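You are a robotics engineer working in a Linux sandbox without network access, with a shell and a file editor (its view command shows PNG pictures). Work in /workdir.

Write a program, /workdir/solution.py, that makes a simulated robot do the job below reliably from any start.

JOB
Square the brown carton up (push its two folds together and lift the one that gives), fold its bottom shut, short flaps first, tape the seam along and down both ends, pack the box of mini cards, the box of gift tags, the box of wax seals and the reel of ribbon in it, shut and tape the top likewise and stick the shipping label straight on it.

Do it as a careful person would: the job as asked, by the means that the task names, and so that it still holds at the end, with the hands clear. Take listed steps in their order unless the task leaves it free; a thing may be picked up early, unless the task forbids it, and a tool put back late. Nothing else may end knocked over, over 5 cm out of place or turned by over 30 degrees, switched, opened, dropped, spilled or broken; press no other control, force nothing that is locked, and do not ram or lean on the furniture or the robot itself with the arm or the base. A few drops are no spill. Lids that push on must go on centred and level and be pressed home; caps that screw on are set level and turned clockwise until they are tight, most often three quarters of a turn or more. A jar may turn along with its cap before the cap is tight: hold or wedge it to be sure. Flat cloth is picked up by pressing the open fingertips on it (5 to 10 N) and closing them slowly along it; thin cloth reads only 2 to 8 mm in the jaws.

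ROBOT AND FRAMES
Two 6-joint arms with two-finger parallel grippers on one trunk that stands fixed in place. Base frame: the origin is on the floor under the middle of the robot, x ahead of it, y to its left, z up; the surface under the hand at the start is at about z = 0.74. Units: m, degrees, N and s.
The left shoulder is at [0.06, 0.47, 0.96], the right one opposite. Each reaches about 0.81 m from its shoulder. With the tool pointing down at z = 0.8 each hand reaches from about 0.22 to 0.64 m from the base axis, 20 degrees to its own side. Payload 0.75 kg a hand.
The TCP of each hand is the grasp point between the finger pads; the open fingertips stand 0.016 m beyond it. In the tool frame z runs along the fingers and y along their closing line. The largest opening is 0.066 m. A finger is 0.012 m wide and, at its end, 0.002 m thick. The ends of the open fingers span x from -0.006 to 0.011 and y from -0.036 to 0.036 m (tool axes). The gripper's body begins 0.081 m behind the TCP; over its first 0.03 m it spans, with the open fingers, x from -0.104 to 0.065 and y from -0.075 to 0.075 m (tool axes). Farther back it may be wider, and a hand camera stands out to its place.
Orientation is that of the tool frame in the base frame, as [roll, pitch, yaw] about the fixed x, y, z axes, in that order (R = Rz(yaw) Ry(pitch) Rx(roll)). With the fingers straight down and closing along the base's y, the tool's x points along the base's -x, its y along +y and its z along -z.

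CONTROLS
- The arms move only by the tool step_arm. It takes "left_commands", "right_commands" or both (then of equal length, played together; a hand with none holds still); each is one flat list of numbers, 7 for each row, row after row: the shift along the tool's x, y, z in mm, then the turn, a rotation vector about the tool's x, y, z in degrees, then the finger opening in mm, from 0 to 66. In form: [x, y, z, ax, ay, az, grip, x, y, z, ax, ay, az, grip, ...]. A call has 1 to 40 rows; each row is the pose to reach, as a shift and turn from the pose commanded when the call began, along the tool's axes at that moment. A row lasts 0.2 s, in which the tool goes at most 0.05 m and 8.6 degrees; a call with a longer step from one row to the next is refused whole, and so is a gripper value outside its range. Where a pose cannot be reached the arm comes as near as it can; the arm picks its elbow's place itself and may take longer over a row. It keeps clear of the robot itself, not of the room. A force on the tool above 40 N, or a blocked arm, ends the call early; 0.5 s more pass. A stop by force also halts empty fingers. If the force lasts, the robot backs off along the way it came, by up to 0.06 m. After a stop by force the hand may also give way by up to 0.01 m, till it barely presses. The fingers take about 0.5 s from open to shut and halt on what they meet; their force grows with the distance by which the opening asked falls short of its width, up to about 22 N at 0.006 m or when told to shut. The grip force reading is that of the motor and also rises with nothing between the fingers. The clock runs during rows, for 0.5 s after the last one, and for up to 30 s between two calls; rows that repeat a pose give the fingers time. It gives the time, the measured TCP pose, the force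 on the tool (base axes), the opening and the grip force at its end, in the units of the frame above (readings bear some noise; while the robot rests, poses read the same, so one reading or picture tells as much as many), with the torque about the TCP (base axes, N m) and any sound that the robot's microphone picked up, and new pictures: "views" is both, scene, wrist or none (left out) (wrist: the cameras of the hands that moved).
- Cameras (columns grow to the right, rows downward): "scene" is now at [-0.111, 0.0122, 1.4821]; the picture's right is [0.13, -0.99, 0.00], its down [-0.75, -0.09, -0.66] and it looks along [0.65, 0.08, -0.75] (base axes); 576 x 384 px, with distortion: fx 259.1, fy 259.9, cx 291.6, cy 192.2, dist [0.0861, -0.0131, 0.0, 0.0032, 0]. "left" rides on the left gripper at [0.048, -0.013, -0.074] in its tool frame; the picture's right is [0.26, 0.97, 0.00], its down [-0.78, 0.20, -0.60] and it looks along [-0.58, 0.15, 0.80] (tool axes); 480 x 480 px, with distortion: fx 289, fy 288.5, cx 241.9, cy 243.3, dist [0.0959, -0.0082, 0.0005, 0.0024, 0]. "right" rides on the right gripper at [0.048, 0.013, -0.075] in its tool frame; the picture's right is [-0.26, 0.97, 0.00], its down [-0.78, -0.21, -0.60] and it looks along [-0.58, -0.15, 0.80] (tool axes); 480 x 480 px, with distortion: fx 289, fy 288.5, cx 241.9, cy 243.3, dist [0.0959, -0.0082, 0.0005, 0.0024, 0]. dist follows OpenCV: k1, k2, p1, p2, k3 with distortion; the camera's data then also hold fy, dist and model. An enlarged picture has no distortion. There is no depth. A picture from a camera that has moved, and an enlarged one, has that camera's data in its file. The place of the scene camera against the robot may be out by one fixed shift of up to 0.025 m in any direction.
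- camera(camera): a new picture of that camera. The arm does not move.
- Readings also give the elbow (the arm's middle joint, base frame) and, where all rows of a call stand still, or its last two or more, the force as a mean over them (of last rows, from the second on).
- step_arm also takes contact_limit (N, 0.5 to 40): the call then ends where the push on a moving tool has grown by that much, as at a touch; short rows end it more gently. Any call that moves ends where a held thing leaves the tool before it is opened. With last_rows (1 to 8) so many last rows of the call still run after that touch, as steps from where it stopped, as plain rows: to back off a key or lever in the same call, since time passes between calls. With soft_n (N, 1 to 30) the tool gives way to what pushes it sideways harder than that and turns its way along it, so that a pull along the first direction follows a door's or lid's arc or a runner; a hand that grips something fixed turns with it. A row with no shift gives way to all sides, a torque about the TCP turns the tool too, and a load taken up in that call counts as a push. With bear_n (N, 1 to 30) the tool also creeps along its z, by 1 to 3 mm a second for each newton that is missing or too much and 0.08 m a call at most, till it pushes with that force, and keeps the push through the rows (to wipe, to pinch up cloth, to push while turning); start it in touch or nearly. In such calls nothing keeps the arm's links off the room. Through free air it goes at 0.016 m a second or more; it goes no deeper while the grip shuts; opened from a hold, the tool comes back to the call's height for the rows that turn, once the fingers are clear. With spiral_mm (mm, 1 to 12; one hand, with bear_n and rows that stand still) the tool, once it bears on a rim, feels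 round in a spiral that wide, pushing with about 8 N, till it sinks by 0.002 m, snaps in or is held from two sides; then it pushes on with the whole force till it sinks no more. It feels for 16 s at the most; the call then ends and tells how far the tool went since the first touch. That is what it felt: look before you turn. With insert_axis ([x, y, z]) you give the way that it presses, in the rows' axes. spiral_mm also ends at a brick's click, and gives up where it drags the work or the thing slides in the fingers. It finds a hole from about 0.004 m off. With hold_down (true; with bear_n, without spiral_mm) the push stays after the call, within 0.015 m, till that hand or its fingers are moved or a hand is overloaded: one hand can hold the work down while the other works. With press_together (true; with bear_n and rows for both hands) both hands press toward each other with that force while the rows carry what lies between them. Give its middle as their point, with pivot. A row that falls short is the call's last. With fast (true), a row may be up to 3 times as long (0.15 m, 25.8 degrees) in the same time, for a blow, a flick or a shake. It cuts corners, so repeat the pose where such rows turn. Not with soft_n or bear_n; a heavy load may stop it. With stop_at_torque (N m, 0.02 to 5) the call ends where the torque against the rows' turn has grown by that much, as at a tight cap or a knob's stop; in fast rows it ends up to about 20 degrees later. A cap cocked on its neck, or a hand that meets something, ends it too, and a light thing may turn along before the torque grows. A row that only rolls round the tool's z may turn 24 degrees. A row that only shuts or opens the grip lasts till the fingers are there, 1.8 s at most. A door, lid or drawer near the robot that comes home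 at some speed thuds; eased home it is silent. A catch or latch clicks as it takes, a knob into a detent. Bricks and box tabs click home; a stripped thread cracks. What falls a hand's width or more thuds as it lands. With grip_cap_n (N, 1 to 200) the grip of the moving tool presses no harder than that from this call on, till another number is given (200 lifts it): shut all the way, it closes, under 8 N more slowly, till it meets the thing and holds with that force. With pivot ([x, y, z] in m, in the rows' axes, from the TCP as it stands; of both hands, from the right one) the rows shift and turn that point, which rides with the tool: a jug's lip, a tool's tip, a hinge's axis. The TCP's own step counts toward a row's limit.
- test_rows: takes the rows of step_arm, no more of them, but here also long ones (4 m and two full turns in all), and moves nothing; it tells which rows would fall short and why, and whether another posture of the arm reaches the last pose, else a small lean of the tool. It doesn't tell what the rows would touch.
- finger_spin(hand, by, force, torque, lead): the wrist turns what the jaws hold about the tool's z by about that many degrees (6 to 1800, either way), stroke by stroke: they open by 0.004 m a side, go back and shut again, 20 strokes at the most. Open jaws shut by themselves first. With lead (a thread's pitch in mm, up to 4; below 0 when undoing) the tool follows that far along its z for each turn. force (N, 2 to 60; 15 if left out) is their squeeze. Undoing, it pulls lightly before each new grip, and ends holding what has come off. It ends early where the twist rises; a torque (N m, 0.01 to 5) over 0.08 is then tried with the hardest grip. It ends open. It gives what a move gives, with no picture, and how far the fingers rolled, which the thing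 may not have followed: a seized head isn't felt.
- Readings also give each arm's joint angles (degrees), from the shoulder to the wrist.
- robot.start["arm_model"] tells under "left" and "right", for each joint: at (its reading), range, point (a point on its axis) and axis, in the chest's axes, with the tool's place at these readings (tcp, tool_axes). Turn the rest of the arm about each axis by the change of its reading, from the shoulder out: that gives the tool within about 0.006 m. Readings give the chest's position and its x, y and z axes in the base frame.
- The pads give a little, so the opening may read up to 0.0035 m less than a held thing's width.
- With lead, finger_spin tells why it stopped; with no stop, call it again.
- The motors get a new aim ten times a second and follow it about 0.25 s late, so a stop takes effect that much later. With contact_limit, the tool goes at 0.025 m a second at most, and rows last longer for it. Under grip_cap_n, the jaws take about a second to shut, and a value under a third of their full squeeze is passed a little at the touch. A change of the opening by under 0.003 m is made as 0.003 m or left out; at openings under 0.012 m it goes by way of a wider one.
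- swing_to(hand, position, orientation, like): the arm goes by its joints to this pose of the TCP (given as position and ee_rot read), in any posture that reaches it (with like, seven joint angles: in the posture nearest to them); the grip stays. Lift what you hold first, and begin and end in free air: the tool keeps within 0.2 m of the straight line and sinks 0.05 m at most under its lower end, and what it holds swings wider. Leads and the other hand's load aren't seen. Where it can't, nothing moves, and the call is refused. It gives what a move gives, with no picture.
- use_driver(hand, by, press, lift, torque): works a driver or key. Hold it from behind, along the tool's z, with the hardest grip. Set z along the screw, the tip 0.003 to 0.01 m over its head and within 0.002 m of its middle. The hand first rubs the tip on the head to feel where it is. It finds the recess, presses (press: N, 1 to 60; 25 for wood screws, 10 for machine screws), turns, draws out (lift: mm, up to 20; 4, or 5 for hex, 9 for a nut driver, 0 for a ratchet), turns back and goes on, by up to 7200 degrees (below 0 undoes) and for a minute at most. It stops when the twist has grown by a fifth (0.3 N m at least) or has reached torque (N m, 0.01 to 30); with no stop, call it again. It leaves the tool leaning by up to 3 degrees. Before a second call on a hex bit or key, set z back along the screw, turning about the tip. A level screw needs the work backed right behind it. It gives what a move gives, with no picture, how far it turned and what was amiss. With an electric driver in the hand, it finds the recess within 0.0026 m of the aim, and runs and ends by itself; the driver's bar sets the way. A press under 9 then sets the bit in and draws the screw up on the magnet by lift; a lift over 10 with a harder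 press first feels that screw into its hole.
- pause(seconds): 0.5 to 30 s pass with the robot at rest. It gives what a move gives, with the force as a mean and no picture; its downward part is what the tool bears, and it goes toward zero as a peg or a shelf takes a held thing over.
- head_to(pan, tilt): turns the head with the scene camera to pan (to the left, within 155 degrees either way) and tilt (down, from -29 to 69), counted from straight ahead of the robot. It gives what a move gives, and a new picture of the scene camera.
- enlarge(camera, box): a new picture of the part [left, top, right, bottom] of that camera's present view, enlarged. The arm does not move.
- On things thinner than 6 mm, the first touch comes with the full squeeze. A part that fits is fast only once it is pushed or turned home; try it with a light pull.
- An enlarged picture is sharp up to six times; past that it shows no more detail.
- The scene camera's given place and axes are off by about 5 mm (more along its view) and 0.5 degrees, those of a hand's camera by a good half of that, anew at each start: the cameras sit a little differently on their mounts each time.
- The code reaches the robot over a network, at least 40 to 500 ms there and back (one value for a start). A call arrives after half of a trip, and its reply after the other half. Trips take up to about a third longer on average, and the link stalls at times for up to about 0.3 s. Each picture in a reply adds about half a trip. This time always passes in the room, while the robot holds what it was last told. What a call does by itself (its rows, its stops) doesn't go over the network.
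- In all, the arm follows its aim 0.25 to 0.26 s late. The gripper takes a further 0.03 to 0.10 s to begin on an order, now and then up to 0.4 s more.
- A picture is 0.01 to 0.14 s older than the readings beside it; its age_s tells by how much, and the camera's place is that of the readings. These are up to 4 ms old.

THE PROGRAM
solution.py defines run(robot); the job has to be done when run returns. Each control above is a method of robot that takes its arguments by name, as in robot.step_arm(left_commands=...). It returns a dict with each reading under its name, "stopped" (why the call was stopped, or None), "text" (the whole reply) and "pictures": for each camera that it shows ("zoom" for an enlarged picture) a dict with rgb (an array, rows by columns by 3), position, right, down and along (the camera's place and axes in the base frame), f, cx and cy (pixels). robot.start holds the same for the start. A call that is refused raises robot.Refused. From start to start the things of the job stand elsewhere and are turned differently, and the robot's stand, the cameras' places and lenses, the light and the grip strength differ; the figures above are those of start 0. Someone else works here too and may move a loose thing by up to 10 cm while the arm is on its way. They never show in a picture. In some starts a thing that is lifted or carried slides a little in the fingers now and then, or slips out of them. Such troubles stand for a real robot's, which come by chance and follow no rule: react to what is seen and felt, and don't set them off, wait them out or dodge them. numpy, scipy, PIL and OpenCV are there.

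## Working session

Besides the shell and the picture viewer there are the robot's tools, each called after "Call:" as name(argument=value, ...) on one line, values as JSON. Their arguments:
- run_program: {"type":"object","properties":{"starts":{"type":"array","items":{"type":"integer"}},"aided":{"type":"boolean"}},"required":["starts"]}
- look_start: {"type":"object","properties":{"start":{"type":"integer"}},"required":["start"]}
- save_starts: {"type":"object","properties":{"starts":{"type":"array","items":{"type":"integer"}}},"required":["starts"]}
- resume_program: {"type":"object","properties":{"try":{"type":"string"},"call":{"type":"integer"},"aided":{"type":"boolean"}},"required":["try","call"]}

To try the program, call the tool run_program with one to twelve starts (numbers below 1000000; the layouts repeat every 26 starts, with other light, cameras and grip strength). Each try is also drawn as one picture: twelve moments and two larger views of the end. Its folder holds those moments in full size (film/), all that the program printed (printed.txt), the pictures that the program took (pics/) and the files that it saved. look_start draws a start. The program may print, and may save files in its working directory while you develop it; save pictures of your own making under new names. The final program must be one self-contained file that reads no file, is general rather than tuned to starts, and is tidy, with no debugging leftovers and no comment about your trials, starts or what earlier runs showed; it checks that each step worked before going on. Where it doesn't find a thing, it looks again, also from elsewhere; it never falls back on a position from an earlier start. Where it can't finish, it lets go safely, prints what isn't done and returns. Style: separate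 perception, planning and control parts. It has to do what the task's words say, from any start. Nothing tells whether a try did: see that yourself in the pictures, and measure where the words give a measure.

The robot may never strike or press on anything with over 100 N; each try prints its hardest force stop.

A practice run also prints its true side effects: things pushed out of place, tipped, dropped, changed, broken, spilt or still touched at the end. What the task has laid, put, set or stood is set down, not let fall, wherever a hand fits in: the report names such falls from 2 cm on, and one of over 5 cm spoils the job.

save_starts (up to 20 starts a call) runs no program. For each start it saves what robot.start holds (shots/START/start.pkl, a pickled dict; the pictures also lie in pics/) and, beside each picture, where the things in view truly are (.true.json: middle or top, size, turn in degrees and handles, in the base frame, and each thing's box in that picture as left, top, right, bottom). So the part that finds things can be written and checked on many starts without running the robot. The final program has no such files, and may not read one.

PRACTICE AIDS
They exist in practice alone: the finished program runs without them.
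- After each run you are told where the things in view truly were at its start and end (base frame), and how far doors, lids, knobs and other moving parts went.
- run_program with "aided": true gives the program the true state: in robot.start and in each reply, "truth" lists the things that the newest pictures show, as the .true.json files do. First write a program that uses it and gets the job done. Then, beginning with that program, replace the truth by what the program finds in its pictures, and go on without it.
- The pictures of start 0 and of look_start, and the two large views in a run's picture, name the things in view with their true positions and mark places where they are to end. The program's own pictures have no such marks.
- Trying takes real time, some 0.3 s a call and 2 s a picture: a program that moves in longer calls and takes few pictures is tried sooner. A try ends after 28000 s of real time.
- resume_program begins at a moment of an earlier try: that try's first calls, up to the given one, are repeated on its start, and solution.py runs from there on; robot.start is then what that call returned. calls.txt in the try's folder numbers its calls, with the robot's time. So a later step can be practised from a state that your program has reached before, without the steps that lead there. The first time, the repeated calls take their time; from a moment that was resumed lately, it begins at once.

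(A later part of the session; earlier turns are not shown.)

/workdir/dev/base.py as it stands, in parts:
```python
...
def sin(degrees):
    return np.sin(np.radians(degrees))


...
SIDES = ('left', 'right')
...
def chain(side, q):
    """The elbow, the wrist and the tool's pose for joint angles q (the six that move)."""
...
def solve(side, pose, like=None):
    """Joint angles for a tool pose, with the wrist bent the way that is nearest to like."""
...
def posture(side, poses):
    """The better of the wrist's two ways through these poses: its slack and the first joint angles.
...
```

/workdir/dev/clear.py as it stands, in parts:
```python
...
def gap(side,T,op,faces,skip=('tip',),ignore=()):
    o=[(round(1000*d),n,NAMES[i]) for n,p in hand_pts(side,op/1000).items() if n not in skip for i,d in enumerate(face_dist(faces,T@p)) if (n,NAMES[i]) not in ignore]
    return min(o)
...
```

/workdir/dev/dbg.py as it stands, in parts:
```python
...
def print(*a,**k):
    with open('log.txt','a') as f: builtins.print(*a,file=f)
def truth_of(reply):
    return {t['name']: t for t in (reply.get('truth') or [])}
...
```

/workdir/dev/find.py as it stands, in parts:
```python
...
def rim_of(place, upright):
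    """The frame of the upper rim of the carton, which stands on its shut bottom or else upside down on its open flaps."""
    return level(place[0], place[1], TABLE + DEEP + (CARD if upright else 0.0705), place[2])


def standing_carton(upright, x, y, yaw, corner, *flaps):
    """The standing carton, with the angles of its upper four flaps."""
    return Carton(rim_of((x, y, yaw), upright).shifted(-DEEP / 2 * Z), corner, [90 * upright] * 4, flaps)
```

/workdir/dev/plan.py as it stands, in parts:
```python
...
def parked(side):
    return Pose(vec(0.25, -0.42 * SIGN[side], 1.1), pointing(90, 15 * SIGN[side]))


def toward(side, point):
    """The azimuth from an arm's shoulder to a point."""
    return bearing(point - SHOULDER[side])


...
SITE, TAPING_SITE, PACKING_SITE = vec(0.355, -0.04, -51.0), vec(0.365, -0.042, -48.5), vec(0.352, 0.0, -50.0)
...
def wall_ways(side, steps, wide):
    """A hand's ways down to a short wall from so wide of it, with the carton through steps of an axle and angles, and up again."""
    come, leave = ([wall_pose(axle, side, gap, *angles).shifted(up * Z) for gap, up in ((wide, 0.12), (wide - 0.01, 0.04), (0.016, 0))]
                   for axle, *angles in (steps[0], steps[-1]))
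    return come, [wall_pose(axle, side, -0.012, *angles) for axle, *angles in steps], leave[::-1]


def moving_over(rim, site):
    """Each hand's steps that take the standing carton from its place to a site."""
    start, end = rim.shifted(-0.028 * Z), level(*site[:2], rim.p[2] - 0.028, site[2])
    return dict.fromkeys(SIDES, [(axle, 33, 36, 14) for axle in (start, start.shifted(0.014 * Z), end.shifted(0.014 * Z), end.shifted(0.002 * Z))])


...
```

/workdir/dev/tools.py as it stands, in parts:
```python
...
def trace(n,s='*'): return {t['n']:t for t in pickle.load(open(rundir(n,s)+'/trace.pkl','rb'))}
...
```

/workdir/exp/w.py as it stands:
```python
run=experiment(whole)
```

View /workdir/out/m.png

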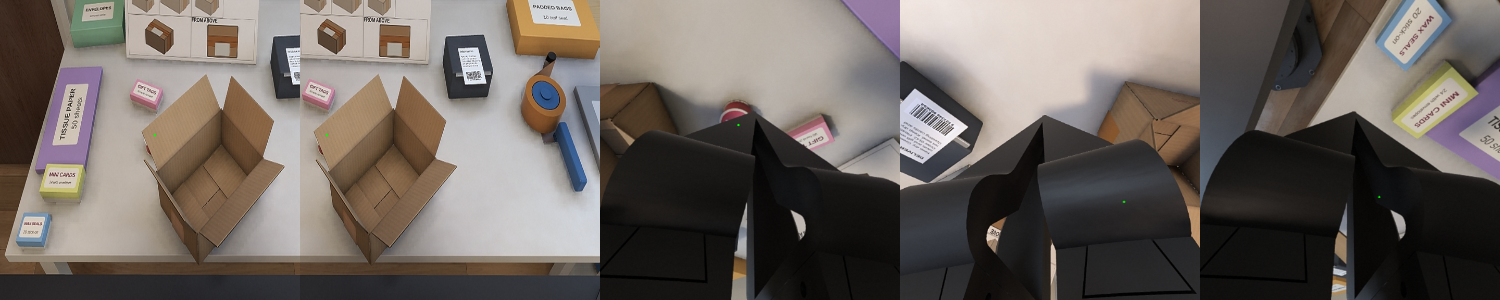

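```bash
cd /workdir && cat > /tmp/a.py <<'EOF'
exec(open('/workdir/dev/clear.py').read())
rim=rim_of(PACKING_SITE,True)
for fl in (0,-30):
    faces=standing_carton(True,*PACKING_SITE,87.5,0,fl,0,fl).faces()
    steps=moving_over(rim,PACKING_SITE)
    for s in SIDES:
        come,way,leave=wall_ways(s,steps[s],0.04-0.06*sin(fl))
        q0=posture(s,come+way)[1]; q=q0
        for P in way+leave: q=solve(s,P,q)
        q1=posture(s,[parked(s)])[1]
        print(fl,s,q.round(),q1.round(),'leave',[gap(s,a.toward(b,t),0,faces,skip=()) for a,b in zip(leave,leave[1:]) for t in (0,0.5)])
        print('   swing',[(gap(s,chain(s,q+t*(q1-q))[2],0,faces,skip=())) for t in np.linspace(0,0.6,7)])
T=trace(96,56)
for c in list(range(341,348))+list(range(368,374)):
    r=T[c]['reply']; t=truth_of(r)
    print(c,T[c]['name'],r.get('t'),r.get('left_position'),r.get('right_position'),r.get('right_joint angles'),t.get('brown carton',{}).get('centre'),t.get('brown carton inside top',{}).get('centre'))
EOF
python3 /tmp/a.py
cat > /tmp/shift.py <<'EOF'
import re,sys,glob,numpy as np
for f in sorted(glob.glob(f'/workdir/runs/{int(sys.argv[1]):03d}_*/log.txt')):
    L=open(f).read(); o=[]
    for m in re.finditer(r'#(\d+) down centre \[([-\d.]+), ([-\d.]+), ([-\d.]+)\] yaw (\S+).*\n(?:.*\n)*?#\d+ standing \[([-\d.]+), ([-\d.]+)\] \[([-\d.]+),',L):
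        c,x,y,z,a,X,Y,A=map(float,m.groups()); o.append(f'{int(c)}{"u" if z<830 else "d"}{a:.0f}:({1000*X-x:.0f},{1000*Y-y:.0f},{A-a:.0f})')
    print(f.split('/')[-2],*o)
EOF
python3 /tmp/shift.py 96
```

```text
0 left [ 44.  -4. 137. -86. -34.  46.] [ 15. -30. 111.   0. 100.  -0.] leave [(15, 'tip', 'wallL'), (22, 'tip', 'topL'), (29, 'tip', 'topL'), (34, 'tip', 'topL')]
   swing [(47, 'tip', 'topL'), (47, 'tip', 'topF'), (105, 'tip', 'topF'), (154, 'rail', 'topF'), (186, 'rail', 'topF'), (220, 'rail', 'topF'), (251, 'rail', 'topF')]
0 right [ 24.  24.  96.  68.  58. -94.] [ 15. -30. 111.   0. 100.  -0.] leave [(15, 'tip', 'wallR'), (22, 'tip', 'topR'), (29, 'tip', 'topR'), (34, 'tip', 'topR')]
   swing [(47, 'tip', 'topR'), (63, 'tip', 'topR'), (82, 'tip', 'topR'), (105, 'tip', 'topB'), (133, 'tip', 'topB'), (163, 'tip', 'topB'), (197, 'tip', 'topB')]
-30 left [ 43.  -9. 143. -86. -35.  45.] [ 15. -30. 111.   0. 100.  -0.] leave [(8, 'plate', 'topL'), (29, 'finger', 'topL'), (39, 'finger', 'topL'), (28, 'tip', 'topL')]
   swing [(47, 'tip', 'topL'), (56, 'tip', 'topL'), (105, 'tip', 'topF'), (150, 'rail', 'topL'), (181, 'rail', 'topL'), (213, 'rail', 'topL'), (241, 'rail', 'topL')]
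-30 right [ 21.  26.  94.  66.  62. -94.] [ 15. -30. 111.   0. 100.  -0.] leave [(8, 'plate', 'topR'), (29, 'finger', 'topR'), (39, 'finger', 'topR'), (28, 'tip', 'topR')]
   swing [(47, 'tip', 'topR'), (65, 'tip', 'topR'), (84, 'tip', 'topR'), (107, 'tip', 'topR'), (135, 'tip', 'topR'), (166, 'tip', 'topR'), (199, 'tip', 'topR')]
341 step_arm 637.8 [0.2922, 0.086, 0.8241] [0.4341, -0.0965, 0.8317] [28.9, 36.7, 0.0, 101.8, 86.0, 47.2, -113.8] [0.41, 0.045, 0.794] None
342 enlarge None None None None [0.41, 0.045, 0.794] None
343 step_arm 639.5 [0.2792, 0.1049, 0.8267] [0.4398, -0.1067, 0.8311] [27.0, 37.5, 0.0, 100.5, 82.9, 49.8, -113.5] [0.397, 0.064, 0.793] None
344 step_arm 641.2 [0.262, 0.1207, 0.949] [0.4557, -0.1245, 0.9488] [23.9, 24.6, 0.0, 95.8, 68.9, 56.8, -92.9] [0.393, 0.07, 0.791] None
345 swing_to 644.6 [0.2528, 0.4161, 1.0976] [0.4562, -0.1247, 0.9509] [23.8, 24.5, 0.0, 95.6, 68.7, 56.9, -92.8] [0.393, 0.07, 0.791] None
346 swing_to 646.9 [0.2528, 0.4159, 1.0983] [0.2521, -0.4167, 1.0965] [14.0, -30.1, 0.0, 111.1, 1.5, 98.4, 0.2] [0.393, 0.07, 0.791] None
347 enlarge None None None None [0.393, 0.07, 0.791] None
368 step_arm 681.5 [0.2925, 0.0852, 0.826] [0.4343, -0.098, 0.8306] [28.9, 36.6, 0.0, 102.0, 85.7, 46.6, -113.3] [0.411, 0.044, 0.793] None
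369 enlarge None None None None [0.411, 0.044, 0.793] None
370 step_arm 683.1 [0.2806, 0.1035, 0.827] [0.4396, -0.1051, 0.8311] [27.2, 37.4, 0.0, 100.4, 82.9, 49.5, -113.3] [0.398, 0.061, 0.792] None
371 step_arm 684.9 [0.2444, 0.144, 0.9513] [0.4742, -0.1456, 0.9499] [20.4, 26.1, 0.0, 93.0, 67.1, 60.2, -93.0] [0.387, 0.081, 0.791] None
372 swing_to 688.4 [0.2526, 0.4164, 1.0979] [0.4747, -0.1455, 0.9522] [20.4, 25.9, 0.0, 93.0, 67.1, 60.3, -93.1] [0.387, 0.081, 0.791] None
373 swing_to 690.5 [0.2524, 0.4163, 1.0987] [0.2532, -0.4165, 1.0968] [14.0, -30.1, 0.0, 111.1, 1.5, 98.2, 0.2] [0.387, 0.081, 0.791] None
096_start56 291d-86:(-7,3,-1) 308u-87:(-12,3,-0) 325u-48:(9,-16,-5) 342u-49:(-20,28,0) 369u-48:(-26,42,-2) 386u-49:(-6,7,-0)
096_start57 310d-86:(-10,6,-1) 328u-88:(-15,4,1) 346u-49:(11,-18,-2) 362u-49:(-8,7,-0) 530u-47:(-8,6,-1)
096_start58 454d-86:(-5,-1,-2) 471u-87:(-9,0,-0) 488u-49:(-5,1,-1) 651u-47:(-7,-1,-1)
096_start59
096_start60 294d-85:(-5,5,-1) 312u-88:(-9,8,1) 329u-48:(-7,11,-3) 507u-46:(-19,26,-2) 523u-46:(-3,7,-1)
096_start61 290d-45:(-33,40,2) 307d-46:(-30,34,2) 324d-45:(-34,41,2) 383d-45:(-10,4,-3)
096_start62 324d-85:(-1,3,-1) 341u-88:(-6,4,0) 359u-48:(1,5,-2) 531u-47:(-13,23,-1) 547u-47:(0,6,-1)
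096_start63 279d-86:(-4,1,-2) 296u-87:(-12,3,-1) 314u-50:(-19,32,2) 331u-50:(-4,5,1) 522u-47:(-25,28,-1) 537u-47:(-21,24,-1) 553u-46:(-23,25,-2) 638u-48:(-19,23,-0)
096_start64 257d-87:(-8,1,-1) 274u-89:(-14,-1,1) 292u-49:(6,-22,-0) 308u-49:(-21,26,0) 325u-49:(-7,4,0) 507u-46:(-30,29,-1) 523u-47:(-23,22,-1) 540u-47:(-8,3,-0) 628u-47:(-22,23,-1)
096_start65 281d-86:(-3,4,-1) 298u-88:(-7,4,0) 315u-49:(-4,7,-2) 473u-47:(-19,27,-1) 489u-46:(-16,26,-2) 506u-47:(-1,5,-1)
```

```bash
cd /workdir && wc -l dev/*.py exp/w.py && cat dev/job.py
```

```text
   200 dev/base.py
    75 dev/camera.py
    48 dev/clear.py
    10 dev/crop.py
   151 dev/dbg.py
    54 dev/dry.py
     8 dev/ed.py
    26 dev/eyes.py
     8 dev/far.py
   251 dev/find.py
    72 dev/geo.py
    23 dev/gunrep.py
   640 dev/job.py
    19 dev/maps.py
    24 dev/mm.py
    15 dev/montage.py
   163 dev/motion.py
   431 dev/plan.py
   108 dev/shapes.py
    48 dev/tidy_test.py
    12 dev/tips.py
    45 dev/tools.py
    16 dev/undef.py
    10 dev/walls.py
   123 dev/world.py
     1 exp/w.py
  2581 total
class Skill:
    """A part of the job."""

    def __init__(self, world):
        self.world, self.rig = world, world.rig

    def persist(self, action, tries=3):
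        """Does something; after a trouble, it clears the hands and begins again."""
        for _ in range(tries - 1):
            try:
                return action()
            except Trouble as trouble:  #R except Trouble:
                print(f'#{self.rig.n} TROUBLE', trouble, where())  #D
                self.rig.withdraw()
        return action()


class Calibrating(Skill):
    def calibrate(self):
        """Learns the errors of joints and cameras from pictures of the flat carton."""
        rig, world = self.rig, self.world
        rig.calibration = Calibration()
        place, view = world.see_flat()
        sights = [('scene', view, None, sight_flat(view, place))]
        for side in SIDES:
            for pose in calibration_poses(side, vec(*place[:2], TABLE)):
                with contextlib.suppress(Refusal):
                    rig.swing(side, pose)
                    rig.call('pause', seconds=0.5)
                    view = world.eyes.hand(side)
                    sights.append((side, view, rig.joints(side), sight_flat(view, place)))
            rig.park(side)
        if norm((world.see_flat()[0] - place) * (1, 1, 0.003)) > 0.003:
            raise Trouble('the flat carton does not lie still')
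        _, miss = rig.calibration.fit([sight for sight in sights if sight[3] is not None], place)
        print('calibration', miss, [s[3] is not None for s in sights], rig.calibration.zero, rig.calibration.mount)  #D
        if miss > 0.002:
            raise Trouble('the cameras and arms could not be calibrated')
        for side in SIDES:
            rig.swing(side, parked(side))

    def run(self):
        self.persist(self.calibrate)


class Handling(Skill):
    """Moves the goods."""

    def take(self, name, side, hold):
        """Tells whether the good was where it had been seen, and is in the hand now."""
        rig, top = self.rig, self.world.goods[name]
        pose = top @ grasp(*hold)
        rig.swing(side, raised(side, backed(pose, 0.07)), pose)
        rig.go({side: backed(pose, 0.07)}, grip=66)
        rig.settle(side)
        score, seen = find_good(self.world.eyes.hand(side), name, near=top.p)
        turn = wrap(yaw_of(seen) - yaw_of(top), 180)
        print(f'#{rig.n} hand', name, side, hold, round(float(score), 2), mm(seen.p - top.p), round(turn, 1))  #D
        if score > 0.3 and norm(seen.p - top.p) < 0.015 and abs(turn) < 10:
            pose = level(*seen.p, yaw_of(top) + turn) @ grasp(*hold)
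            rig.go({side: backed(pose, 0.028)}, speed=0.1)
            rig.settle(side)
            rig.go({side: pose}, speed=0.05)
            rig.jaws(side, 0)
            print('   width', rig.width(side))  #D
            if abs(rig.width(side) + 0.002 - GOODS[name][0][1]) > 0.005:
                rig.jaws(side, 66)
        rig.go({side: [backed(pose, 0.06), raised(side, backed(pose, 0.06))]}, speed=0.12)
        return rig.holds(side)

    def set_down(self, side, pose, height):
        """Lowers what the hand holds from a height to its place, and lets go."""
        rig, over = self.rig, raised(side, pose, height)
        rig.swing(side, raised(side, pose), over, pose)
        rig.go({side: over}, speed=0.1)
        rig.settle(side)
        if not rig.holds(side):
            raise Slipped('what the hand held has left it')
        rig.go({side: pose}, speed=0.06)
        rig.jaws(side, 1000 * rig.width(side) + 9)
        rig.go({side: [backed(pose, 0.03), over, raised(side, pose)]}, speed=0.1)

    def drag(self, ways):
        """Presses the shut fingertips on something and takes it along."""
        rig = self.rig
        for s, way in ways.items():
            rig.swing(s, raised(s, way[0]), *way)
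        rig.go({s: way[0].shifted(0.02 * Z) for s, way in ways.items()}, grip=0)
        rig.settle(*ways)
        rig.go({s: [pose.shifted(-0.009 * Z) for pose in way] for s, way in ways.items()}, speed=0.05)
        rig.go({s: [way[-1].shifted(0.03 * Z), raised(s, way[-1])] for s, way in ways.items()}, speed=0.12)

    def shift(self, name, carton, room):
        """Makes the next move that brings a good out of a room and within easy reach. Tells whether there was one."""
        world = self.world
        errand = Errand(name, world.goods[name], world.obstacles(name) + carton, room, world.bare).plan()
        if errand:
            kind, (side, *move) = errand
            print(f'#{self.rig.n}', kind, name, side, f3((move[1] if kind == 'carry' else move[0][-1]).p))  #D
            if kind == 'drag':
                self.drag({side: move[0]})
            elif self.take(name, side, move[0]):
                self.set_down(side, move[1].shifted(0.001 * Z), 0.81)
            self.rig.park()
        return bool(errand)


class Squaring(Handling):
    def __init__(self, world):
        super().__init__(world)
        self.lifts, self.radius = itertools.cycle((-0.001, -0.0025, 0, -0.0015, 0.001, -0.003)), FACE

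    def make_room(self):
        """Moves goods out of the way, and slides the flat carton to where both hands can work on it."""
        world, stuck = self.world, set()
        world.tools = tool_blocks(world.see_gun(), world.see_label())
        for _ in range(16):
            place = world.see_flat()[0]
            world.see_goods()
            way, in_way = plan_squaring(place, world.goods, world.tools)
            print(f'#{self.rig.n} flat', f3(place), '->', f3(way[-1]), in_way)  #D
            awkward = [name for name, top in world.goods.items() if name not in stuck and not packing_grasp(name, top, [DECK] + world.tools)]
            for name in sorted(in_way, key=lambda name: -world.goods[name].p[1]) + awkward:
                if self.shift(name, [flat_block(place)], working_room(way)):
                    break
                stuck.add(name)
            else:
                if len(way) == 1:
                    world.front, world.corner = front_of(place), 2.0
                    return
                self.drag(plan_slide(way))
        raise Trouble('no room could be made for the carton')

    def reach_folds(self, right, pitch):
        """Sets the left fingertips against the near fold, and the right ones at a pose."""
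        rig, front, corner = self.rig, self.world.front, self.world.corner
        rig.swing('left', stop_pose(front, 0.02, 0.12, pitch), *(stop_pose(front, 0, 0, steep) for steep in (pitch, 48, 38)))
        rig.swing('right', right.shifted(0.1 * Z), *(lift_pose(front, angle) for angle in range(0, 151, 15)))
        self.world.see_lying(corner)
        if norm(self.world.front.p - front.p) > 0.008:
            raise Trouble('the carton does not lie still')
        rig.go({'left': stop_pose(front, 0.004, 0.016, pitch), 'right': right.shifted(0.012 * Z)}, grip=50)
        rig.settle(*SIDES)
        rig.go({'left': stop_pose(front, 0.004, -0.004, pitch), 'right': right}, speed=0.04)
        self.world.front = front

    def lift_fold(self):
        """Pushes the two folds of the flat carton together, and lifts the one that gives."""
        rig, front, lift = self.rig, self.world.front, next(self.lifts)
        self.reach_folds(fold_pose(front, 0, -0.012, lift), 73)
        rig.go({'right': fold_pose(front, 0, -0.003, lift)}, speed=0.04)
        rig.settle('right', within=0.0012)
        rig.show('near', ['right'])  #D
        rig.go({'right': [fold_pose(front, 0, 0.007, lift), fold_pose(front, 0, 0.016, lift + 0.003)]}, speed=0.03)
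        rig.show('pushed', ['right'])  #D
        rig.go({'right': [fold_pose(front, *step) for step in ((7, 0.017), (10, 0.024), (15, 0.03))]}, speed=0.04)
        self.world.see_lying(3, 24, 36, 48)
        if self.world.corner < 20:
            raise Trouble('the fold does not rise')

    def meet_fold(self):
        """Sets the fingertips on the raised fold of a carton that has sprung part of the way back."""
        front, angle = self.world.front, self.world.corner + 1.4 + 400 * next(self.lifts)
        self.reach_folds(lift_pose(front, angle, SHORT + 0.02), 73)
        self.rig.settle('right', within=0.0012)
        self.rig.go({'right': [lift_pose(front, angle, SHORT + 0.002), lift_pose(front, angle + 1.2, SHORT - 0.01)]}, speed=0.03)

    def sweep(self, angles):
        """Takes the fold round through these angles, bearing on it no harder than is needed to keep the carton down."""
        for angle in angles:
            self.rig.go({'right': lift_pose(self.world.front, angle, self.radius)}, speed=0.055)
            print('    sweep', round(angle), mm(self.radius), mm(radius_of(self.world.front, self.rig.pose('right'))), self.rig.force('right'))  #D
            self.radius = max(self.radius + max(0.0004 * (norm(self.rig.force('right')) - 22), -0.003), FACE)

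    def raise_walls(self):
        rig, world = self.rig, self.world
        self.radius = max(radius_of(world.front, rig.pose('right')) - 0.005, FACE)
        self.sweep(np.arange(64, world.corner + 3, -8)[::-1])
        world.see_lying(52, 64)
        if world.corner < 56:
            raise Trouble('the walls do not rise')
        rig.go({'left': stop_pose(world.front, -0.002, 0, 38)})

    def bend_creases(self):
        """Swings the walls past square, and holds them there for so long that they stay square."""
        rig, world, angle = self.rig, self.world, WIDEST + 2
        self.sweep((72, 82, 92))
        world.see_lying(80, 92)
        if world.corner < 83:
            raise Trouble('the walls do not follow the hand')
        self.sweep((102, 112, 122))
        rig.go({'left': [stop_pose(world.front, 0.05, 0.03, 38), stop_pose(world.front, 0.11, 0.15, 38)]})
        world.see_lying(112, 124)
        for _ in range(3):
            self.sweep([angle])
            world.see_lying(124, 135)
            if world.corner > WIDEST - 1:
                break
            angle += min(1 + WIDEST - world.corner, 6)
        rig.call('pause', seconds=5)
        back = [lift_pose(world.front, a, self.radius + 0.008) for a in np.linspace(angle - 5, 70, 7)]
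        rig.go({'right': back + [lift_pose(world.front, 45, 0.22), lift_pose(world.front, 45, 0.22).shifted(0.08 * Z)]}, speed=0.12)
        rig.park('right', 'left')
        world.see_lying(78, 90)

    def square(self):
        world = self.world
        try:
            if world.front is not None:
                world.see_lying()
        except Trouble:
            world.front = None
        if world.front is None or world.corner < 7:
            self.make_room()
            self.lift_fold()
            self.raise_walls()
        elif world.corner < 62:
            self.meet_fold()
            self.raise_walls()
        elif world.corner < 88:
            self.reach_folds(lift_pose(world.front, world.corner - 14), 38)
            self.radius = FACE
        if world.corner < 88:
            self.bend_creases()
        if world.corner < 88:
            raise Trouble('the carton does not stay square')

    def stand_up(self):
        """Takes the squared carton by a flap and stands it upside down on the site."""
        rig, world = self.rig, self.world
        self.square()
        start = lying_carton(*world.front.p[:2], yaw_of(world.front), world.corner).pose
        poses = standing_up(start.shifted(SHORT / 2 * cos(world.corner) * start.R[:, 0]), SITE)
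        before, way, after = pinch_ways(poses)
        rig.swing('left', *before, *way)
        rig.go({'left': before[1:]}, grip=45)
        rig.settle('left')
        rig.go({'left': way[0]}, speed=0.08)
        rig.jaws('left', 0)
        rig.show('pinch', ['left'])  #D
        if not rig.holds('left'):
            raise Trouble('the flap is not between the fingers')
        rig.go({'left': way[1:]}, speed=0.1)
        rig.settle('left')
        rig.go({'left': after[0]}, speed=0.04)
        rig.jaws('left', 30)
        rig.go({'left': after[1:]})
        rig.park('left')
        world.expect_standing(SITE, upright=False)
        world.see_standing(spread=4)

    def run(self):
        self.persist(self.stand_up, 10)


class Placing(Skill):
    """Moves the standing carton."""

    def carry(self, steps):
        """Takes the carton between the shut fingertips of both hands, moves it through their steps and lets go."""
        rig = self.rig
        wide, come, ways, leave = 0.04 - 0.06 * sin(min(*self.world.flaps[1::2], 0)), {}, {}, {}
        for s in SIDES:
            come[s], ways[s], leave[s] = wall_ways(s, steps[s], wide)
            if slack(s, *come[s][1:], *ways[s]) < 0:
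                raise Trouble('the carton is out of reach')
        for s in SIDES:
            rig.swing(s, *come[s], *ways[s])
            rig.go({s: come[s][1:]}, grip=0)
        rig.settle(*SIDES)
        rig.go({s: ways[s][0] for s in SIDES}, speed=0.03)
        rig.go({s: ways[s][1:-1] for s in SIDES}, speed=0.07, spin=28)
        carry_note(self.world, 'carried')  #D
        rig.go({s: ways[s][-1] for s in SIDES}, speed=0.04)
        carry_note(self.world, 'down')  #D
        rig.go({s: leave[s][0] for s in SIDES}, speed=0.04)
        rig.go({s: leave[s][1:] for s in SIDES})
        rig.park()

    def centre(self, site, leeway):
        """Brings the carton to a site, unless it has been seen near enough to it."""
        world = self.world
        for _ in range(3):
            if norm(world.rim.p[:2] - site[:2]) < leeway and abs(yaw_of(world.rim) - site[2]) < 350 * leeway:
                return
            self.carry(moving_over(world.rim, site))
            world.rim, leeway = rim_of(site, world.upright), leeway + 0.003
            world.see_standing(spread=4)


class Folding(Placing):
    def push_short_flaps(self):
        """Pushes both short flaps in at once; they spring half of the way back."""
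        rig, world = self.rig, self.world
        world.see_standing()
        self.centre(PACKING_SITE if world.upright else SITE, 0.035)
        rim, start = world.rim, min(world.flaps[1], world.flaps[3], 0)
        for s in SIDES:
            rig.swing(s, short_flap_pose(rim, s, start, 0.14, 0.06), *(short_flap_pose(rim, s, a) for a in (start, 45, 90)))
        rig.go({s: short_flap_pose(rim, s, start, gap=0.025) for s in SIDES}, grip=0)
        rig.settle(*SIDES)
        rig.go({s: [short_flap_pose(rim, s, a) for a in np.linspace(start, 88, 7)] for s in SIDES}, speed=0.05)
        rig.go({s: [short_flap_pose(rim, s, a) for a in (70, 40)] + [short_flap_pose(rim, s, 0, 0.13, 0.05)] for s in SIDES}, speed=0.1)
< truncated lines 332-354 >
...ps down, and leaves the left hand holding them across the seam."""
        rig, world = self.rig, self.world
        rim = world.rim
        ways = {s: long_flap_way(rim, s, min(world.flaps[LONG_FLAP[s]], 0)) for s in SIDES}
        for s in SIDES:
            rig.swing(s, *ways[s])
        rig.go({s: ways[s][1] for s in SIDES}, grip=0)
        rig.settle(*SIDES)
        rig.go({s: ways[s][2:] for s in SIDES}, speed=0.05)
        world.flaps = vec(45, 92, 45, 92)
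        world.see_standing((85, 92, 85, 92), spread=8)
        if norm(world.rim.p - rim.p) > 0.005:
            rim = world.rim
            rig.go({s: [long_flap_pose(rim, s, *step) for step in LONG_FOLD[s][2:]] for s in SIDES}, speed=0.05)
        rig.go({'left': [long_flap_pose(rim, 'left', 0.045, 0.03), long_flap_pose(rim, 'left', 0.03, 0.065)]}, speed=0.1)
        rig.go({'left': hold_pose(rim, 0.045, 0.018, 0.052)}, grip=66)
        rig.settle('left')
        rig.go({'left': [hold_pose(rim, 0.045, *step) for step in ((0.012, 0.036), (0.002, 0.018), (-0.002, -0.028))]}, speed=0.05)
        rig.go({'right': [long_flap_pose(rim, 'right', 0.04, 0.025), long_flap_pose(rim, 'right', -0.06, 0.1)]}, speed=0.1)
        rig.park('right')
        world.see_standing(SHUT, spread=3)
        if min(world.flaps) < 82:
            raise Trouble('the long flaps do not shut')

    def run(self):
        self.persist(self.push_short_flaps)
        for side in SIDES:
            self.persist(lambda: self.crease(side))


class Taping(Folding):
    def __init__(self, world):
        super().__init__(world)
        self.home, self.grip = None, None

    def pick_gun(self):
        rig, world = self.rig, self.world
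        for _ in range(3):
            gun = world.see_gun()
            way = [gun_lifted(gun, rise, 80 - 0.35 * rise) for rise in range(0, 41, 10)]
            way += [Pose(way[-1].p + up * Z, gun.R @ pointing(56, 0)) for up in (0.06, 0.17)]
            rig.swing('right', way[0].shifted(0.15 * Z), *way)
            rig.go({'right': way[0].shifted(0.05 * Z)}, grip=44)
            rig.settle('right')
            if norm(find_gun(world.eyes.close_up(gun.p, 0.2), gun.p)[1] @ ROLL - gun @ ROLL) < 0.005:
                rig.go({'right': way[0]}, speed=0.05)
                rig.jaws('right', 0)
                if abs(rig.width('right') - 0.022) < 0.004:
                    if self.home is None or norm(gun.p - self.home.p) > 0.03:
                        self.home = gun
                    return rig.go({'right': way[1:]}, speed=0.1)
                rig.jaws('right', 44)
            rig.go({'right': way[0].shifted(0.15 * Z)})
            rig.park('right')
        raise Trouble('the tape gun could not be taken')

    def swing_gun(self):
        """Tilts the hand until the gun has swung to the angle that suits taping."""
        pitch = 27
        for _ in range(4):
            self.rig.go({'right': gun_shown(pitch)}, spin=25)
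            angle = self.world.see_grip()[1]
            if not 15 < angle < 39:
                break
            pitch -= 43 - angle
        self.rig.go({'right': gun_shown(90 - angle)}, spin=25)
        self.grip, angle = self.world.see_grip()
        if not 33 < angle < 58:
            raise Trouble('the tape gun does not sit well in the hand')

    def put_gun(self):
        """Stands the gun on its nose where that lay, and lets it swing down between the fingers."""
        rig = self.rig
        for _ in range(3):
            with contextlib.suppress(Stopped):
                if rig.goal('right').p[2] < 1.09:
                    rig.go({'right': raised('right', rig.goal('right'), 1.1)}, speed=0.08)
        rig.go({'right': [gun_shown(pitch) for pitch in (60, 100, 62)]}, spin=30)
        grip, angle = self.world.see_grip()
        top = np.clip(angle + 50, 25, 75)
        way = [gun_lifted(self.home, top * t, 78 + (top - angle - 78) * t, grip @ PINCH) for t in np.linspace(1, 0, 15)]
        rig.go({'right': [way[0].shifted(0.1 * Z), way[0].shifted(0.02 * Z)]}, spin=25)
        rig.settle('right')
        rig.go({'right': [pose.shifted(-0.002 * Z) for pose in way]}, speed=0.08, spin=25)
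        rig.jaws('right', 44)
        rig.go({'right': way[-1].shifted(0.12 * Z)}, speed=0.12)
        rig.park('right')

    def roller_to(self, *places, **options):
        self.rig.go({'right': [gun_pose(self.world.rim, *place) @ self.grip for place in places]}, **options)

    def roller(self):
        """Where the roller's axle is read to be, from the middle of the carton's upper face."""
        return self.world.rim.inv() @ (self.rig.pose('right') @ self.grip.inv() @ ROLLER) - CARD * Z

    def stick_near_end(self):
        """Presses the tape to the near wall, harder each time, until it is heard to come off the roll."""
        rig, square = self.rig, (0, 0, 88.5 - self.world.corner, 0)
        self.roller_to((0, 0.05, 3, -0.11), (-0.15, 0.05, 3, -0.06), (-0.14, 0.015, *square), (-0.13, -0.056, *square))
        rig.settle('right')
        for bend in (8, 12, 16, 20):
            self.roller_to((-0.112, -0.056, *square), (-0.104, -0.056, *square, bend), speed=0.04, spin=12)
            tape_note(self, 'in %d' % bend)  #D
            rig.heard = ''
            self.roller_to((-0.104, -0.03, *square, bend), speed=0.02)
            if 'rip' in rig.heard:
                return self.roller_to((-0.104, -0.012, *square, bend), speed=0.02)
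            self.roller_to((-0.12, -0.03, *square), speed=0.04, spin=12)
        raise Trouble('the tape does not stick')

    def tape_along(self):
        """Rolls the tape up over the near edge and along the seam, while the left hand makes way."""
        rig, rim = self.rig, self.world.rim
        for up in (0.021, 0.028, 0.035, None):
            if up is None:
                raise Trouble('the tape gun does not get over the edge')
            self.roller_to((-0.088, 0.008), (-0.088, up), speed=0.02, spin=10, rest=1)
            self.roller_to((-0.084, up), (-0.082, -0.01, 3, -0.007, 0, -0.5), speed=0.025)
            if self.roller()[2] > 0:
                break
        self.roller_to((-0.05, -0.01, 3, -0.007, 0, -0.5), speed=0.025)
        tape_note(self, 'top')  #D
        rig.go({'left': [hold_pose(rim, 0.045, 0, 0.02), hold_pose(rim, 0.03, 0.06, 0.03, -70), hold_pose(rim, 0, 0.055, 0.02, -75)]}, speed=0.08)
        rig.go({'left': hold_pose(rim, 0, 0.055, -0.03, -75)}, speed=0.05)
        self.roller_to((0.1, -0.01, 3, -0.007, 0, -0.5), speed=0.03)

    def tape_far_end(self):
        """Rolls the tape down the far wall, and tilts the gun until its blade cuts."""
        turn = 92.5 - self.world.corner
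        self.roller_to((0.104, -0.008), (0.104, 0.016), speed=0.03)
        self.roller_to((0.11, 0.018, 20), (0.118, 0.018, 45), (0.128, 0.014, 70, 0, turn), (0.126, -0.018, 70, 0, turn), speed=0.04, spin=20)
        self.roller_to((0.094, -0.018, 70, 0, turn), speed=0.025)
        self.roller_to((0.094, -0.036, 70, 0, turn), speed=0.02)
        tape_note(self, 'down')  #D
        self.roller_to((0.1, -0.042, 45, 0, turn), (0.1, -0.048, 28, 0, turn), speed=0.03, spin=18)
        self.roller_to((0.145, -0.048, 25, 0, turn), (0.16, 0.08, 3), speed=0.06, spin=20)

    def seal(self):
        rig, world = self.rig, self.world
        world.see_standing(world.flaps, SHUT, *((a, 92, b, 92) for a, b in itertools.product((-45, 45), repeat=2)), favour=0.02)
        self.centre(TAPING_SITE, 0.013)
        self.fold_long_flaps()
        self.pick_gun()
        try:
            self.swing_gun()
            self.stick_near_end()
            self.tape_along()
            self.tape_far_end()
        finally:
            if rig.holds('right'):
                self.put_gun()
        rig.go({'left': [rig.goal('left').shifted(0.06 * Z), hold_pose(world.rim, 0, 0.07, 0.08, -75)]})
        rig.park('left')
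        world.see_standing(SHUT, (45, 92, 45, 92), spread=3)
        if min(world.flaps) < 85:
            raise Trouble('the tape does not hold the flaps')

    def run(self):
        for _ in range(2):
            self.persist(self.seal, 4)
            if self.world.see_tape() > 0.03:
                return
        raise Flaw('the tape does not run down the far end')


class Turning(Placing):
    def turn_over(self):
        world = self.world
        world.see_which_way_up()
        if not world.upright:
            self.centre(TURNING_SITE, 0.014)
            self.carry(turning_over(world.rim))
            world.upright = True
            world.see_which_way_up()
        if not world.upright:
            raise Trouble('the carton has not turned over')

    def spread_flaps(self, long, angle):
        """Bends two of the top flaps outward, to make room for a hand."""
        rig, world = self.rig, self.world
        world.see_standing()
        self.centre(PACKING_SITE, 0.022)
        ways = {s: [spread_pose(world.rim, s, long, a) for a in np.linspace(0, angle, 8)] for s in SIDES}
        starts = {s: spread_pose(world.rim, s, long, 0, 0.022 if long else 0.034) for s in SIDES}
        for s in SIDES:
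            rig.swing(s, raised(s, ways[s][3], 0.98), starts[s], *ways[s])
        rig.go({s: [starts[s].shifted(0.06 * Z), starts[s].shifted(0.035 * Z)] for s in SIDES}, grip=0)
        rig.settle(*SIDES)
        rig.go({s: [starts[s]] + ways[s] for s in SIDES}, speed=0.05)
        rig.go({s: [ways[s][5], ways[s][3], raised(s, ways[s][3], 0.98)] for s in SIDES}, speed=0.1)
        rig.park()
        world.see_standing((-55 * long, -35) * 2, world.flaps)
        if max(world.flaps[1 - long::2]) > -15:
            raise Trouble('the top flaps do not spread')

    def run(self):
        self.persist(self.turn_over)
        self.persist(lambda: self.spread_flaps(False, 80))
        self.persist(lambda: self.spread_flaps(True, 118))


class Packing(Handling, Placing):
    def pack(self, name):
        world = self.world
        for _ in range(6):
            self.rig.park()
            world.see_standing()
            self.centre(PACKING_SITE, 0.035)
            world.see_goods()
            choice = packing_grasp(name, world.goods[name], world.obstacles(name), world.rim)
            if choice is None:
                carton = open_carton_blocks(world.rim)
                if not self.shift(name, carton, carton):
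                    raise Trouble('the %s is out of reach' % name)
            elif self.take(name, *choice):
                self.set_down(choice[0], packing_pose(world.rim, name, choice[0], choice[1][1]), 0.9)
                del world.goods[name]
                return self.rig.park()
        raise Trouble('the %s could not be taken' % name)

    def run(self):
        for name in GOODS:
            self.persist(lambda: self.pack(name), 4)
        self.world.see_standing()  #D
        goods_note(self.world)  #D


class Labelling(Placing):
    def dab(self, *places):
        rim = self.world.rim
        self.rig.go({'left': [dab_pose(rim, along, up) for along in places for up in (0.012, -0.009, -0.009, 0.012)]}, speed=0.06)

    def fetch(self):
        """Draws the label off its feeder by its free end, and brings it over the carton."""
        rig, rim, label = self.rig, self.world.rim, self.world.see_label()
        pitch = label_pitch(label, self.world.see_gun())
        high, before, pinch, *out = (label_pinch(label, *step, pitch) for step in (
            (-0.12, 0.12), (-0.08, 0.012), (-0.03, -0.003), (-0.07, 0.01), (-0.13, 0.04), (-0.15, 0.13)))
        way = [out[-1].toward(label_pose(rim, 0.05, 0.12), t) for t in np.linspace(0, 1, 7)]
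        print('pitch', pitch, slack('right', high, pinch, *way, label_pose(rim, 0.03, 0)))  #D
        rig.swing('right', high, pinch, *way, label_pose(rim, 0.03, 0))
        rig.go({'right': before}, grip=12 + 0.55 * pitch)
        rig.settle('right')
        rig.go({'right': pinch}, speed=0.05)
        rig.jaws('right', 0)
        rig.show('label', ['right'])  #D
        rig.go({'right': out[:2]}, speed=0.04)
        rig.go({'right': way + [label_pose(rim, 0.014, 0.07)]}, speed=0.12)
        rig.settle('right')

    def lay(self):
        """Lays the label on the carton, holds it there while the right hand lets go, and dabs it down."""
        rig, rim = self.rig, self.world.rim
        rig.swing('left', dab_pose(rim, -0.07, 0.1), dab_pose(rim, 0.04, 0))
        rig.go({'left': dab_pose(rim, -0.06, 0.03)}, grip=36)
        rig.settle('left')
        rig.go({'right': [label_pose(rim, *step) for step in ((0.014, 0.045), (0.022, 0.032), (0.027, 0.018))]}, speed=0.04)
        self.dab(-0.04)
        rig.go({'right': label_pose(rim, 0.03, 0.006)}, speed=0.05)
        rig.go({'left': [dab_pose(rim, -0.01, 0.018), dab_pose(rim, -0.01, -0.008)]}, speed=0.05)
        rig.jaws('right', 8)
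        rig.go({'right': label_pose(rim, 0.07, 0.01)}, speed=0.03)
        rig.go({'right': label_pose(rim, 0.13, 0.08), 'left': dab_pose(rim, -0.01, 0.018)}, speed=0.1)
        rig.park('right')
        self.dab(*np.linspace(-0.04, 0.04, 5))
        rig.jaws('left', 4)
        self.dab(*np.linspace(0.04, -0.04, 5))
        rig.go({'left': dab_pose(rim, -0.06, 0.1)})
        rig.park()

    def stick(self):
        """Returns by how many degrees the label is askew."""
        world = self.world
        world.see_standing(SHUT, spread=3)
        self.centre(TAPING_SITE, 0.025)
        self.fetch()
        label_note(world, 'hover')  #D
        self.lay()
        world.see_standing(SHUT, spread=3)
        score, label = find_stuck_label(world.eyes.close_up(world.rim.p, 0.14), world.rim)
        print('stuck', score, mm(world.rim.inv() @ label.p), yaw_of(label) - yaw_of(world.rim))  #D
        label_note(world, 'end')  #D
        if score < 0.5:
            raise Trouble('the label is not on the carton')
        return abs(wrap(yaw_of(label) - yaw_of(world.rim), 180))

    def run(self):
        if self.persist(self.stick) > 8:
            raise Flaw('the label sticks askew')


def stages(world):
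    folding, taping = Folding(world), Taping(world)
    return [('getting ready', Calibrating(world)), ('squaring the carton', Squaring(world)),
            ('folding the short bottom flaps', folding), ('shutting and taping the bottom', taping),
            ('turning the carton upright', Turning(world)), ('packing', Packing(world)),
            ('folding the short top flaps', folding), ('shutting and taping the top', taping), ('labelling', Labelling(world))]


def run(robot):
    rig = Rig(robot)
    todo = stages(World(rig))
    while todo:
        name, skill = todo[0]
        try:
            skill.run()
        except Flaw as flaw:
            print('Not well done: %s (%s).' % (name, flaw))
        except Trouble as trouble:
            rig.withdraw()
            print('Stopped, as %s. Not done: %s.' % (trouble, ', '.join(name for name, _ in todo)))
            return
        del todo[0]
```

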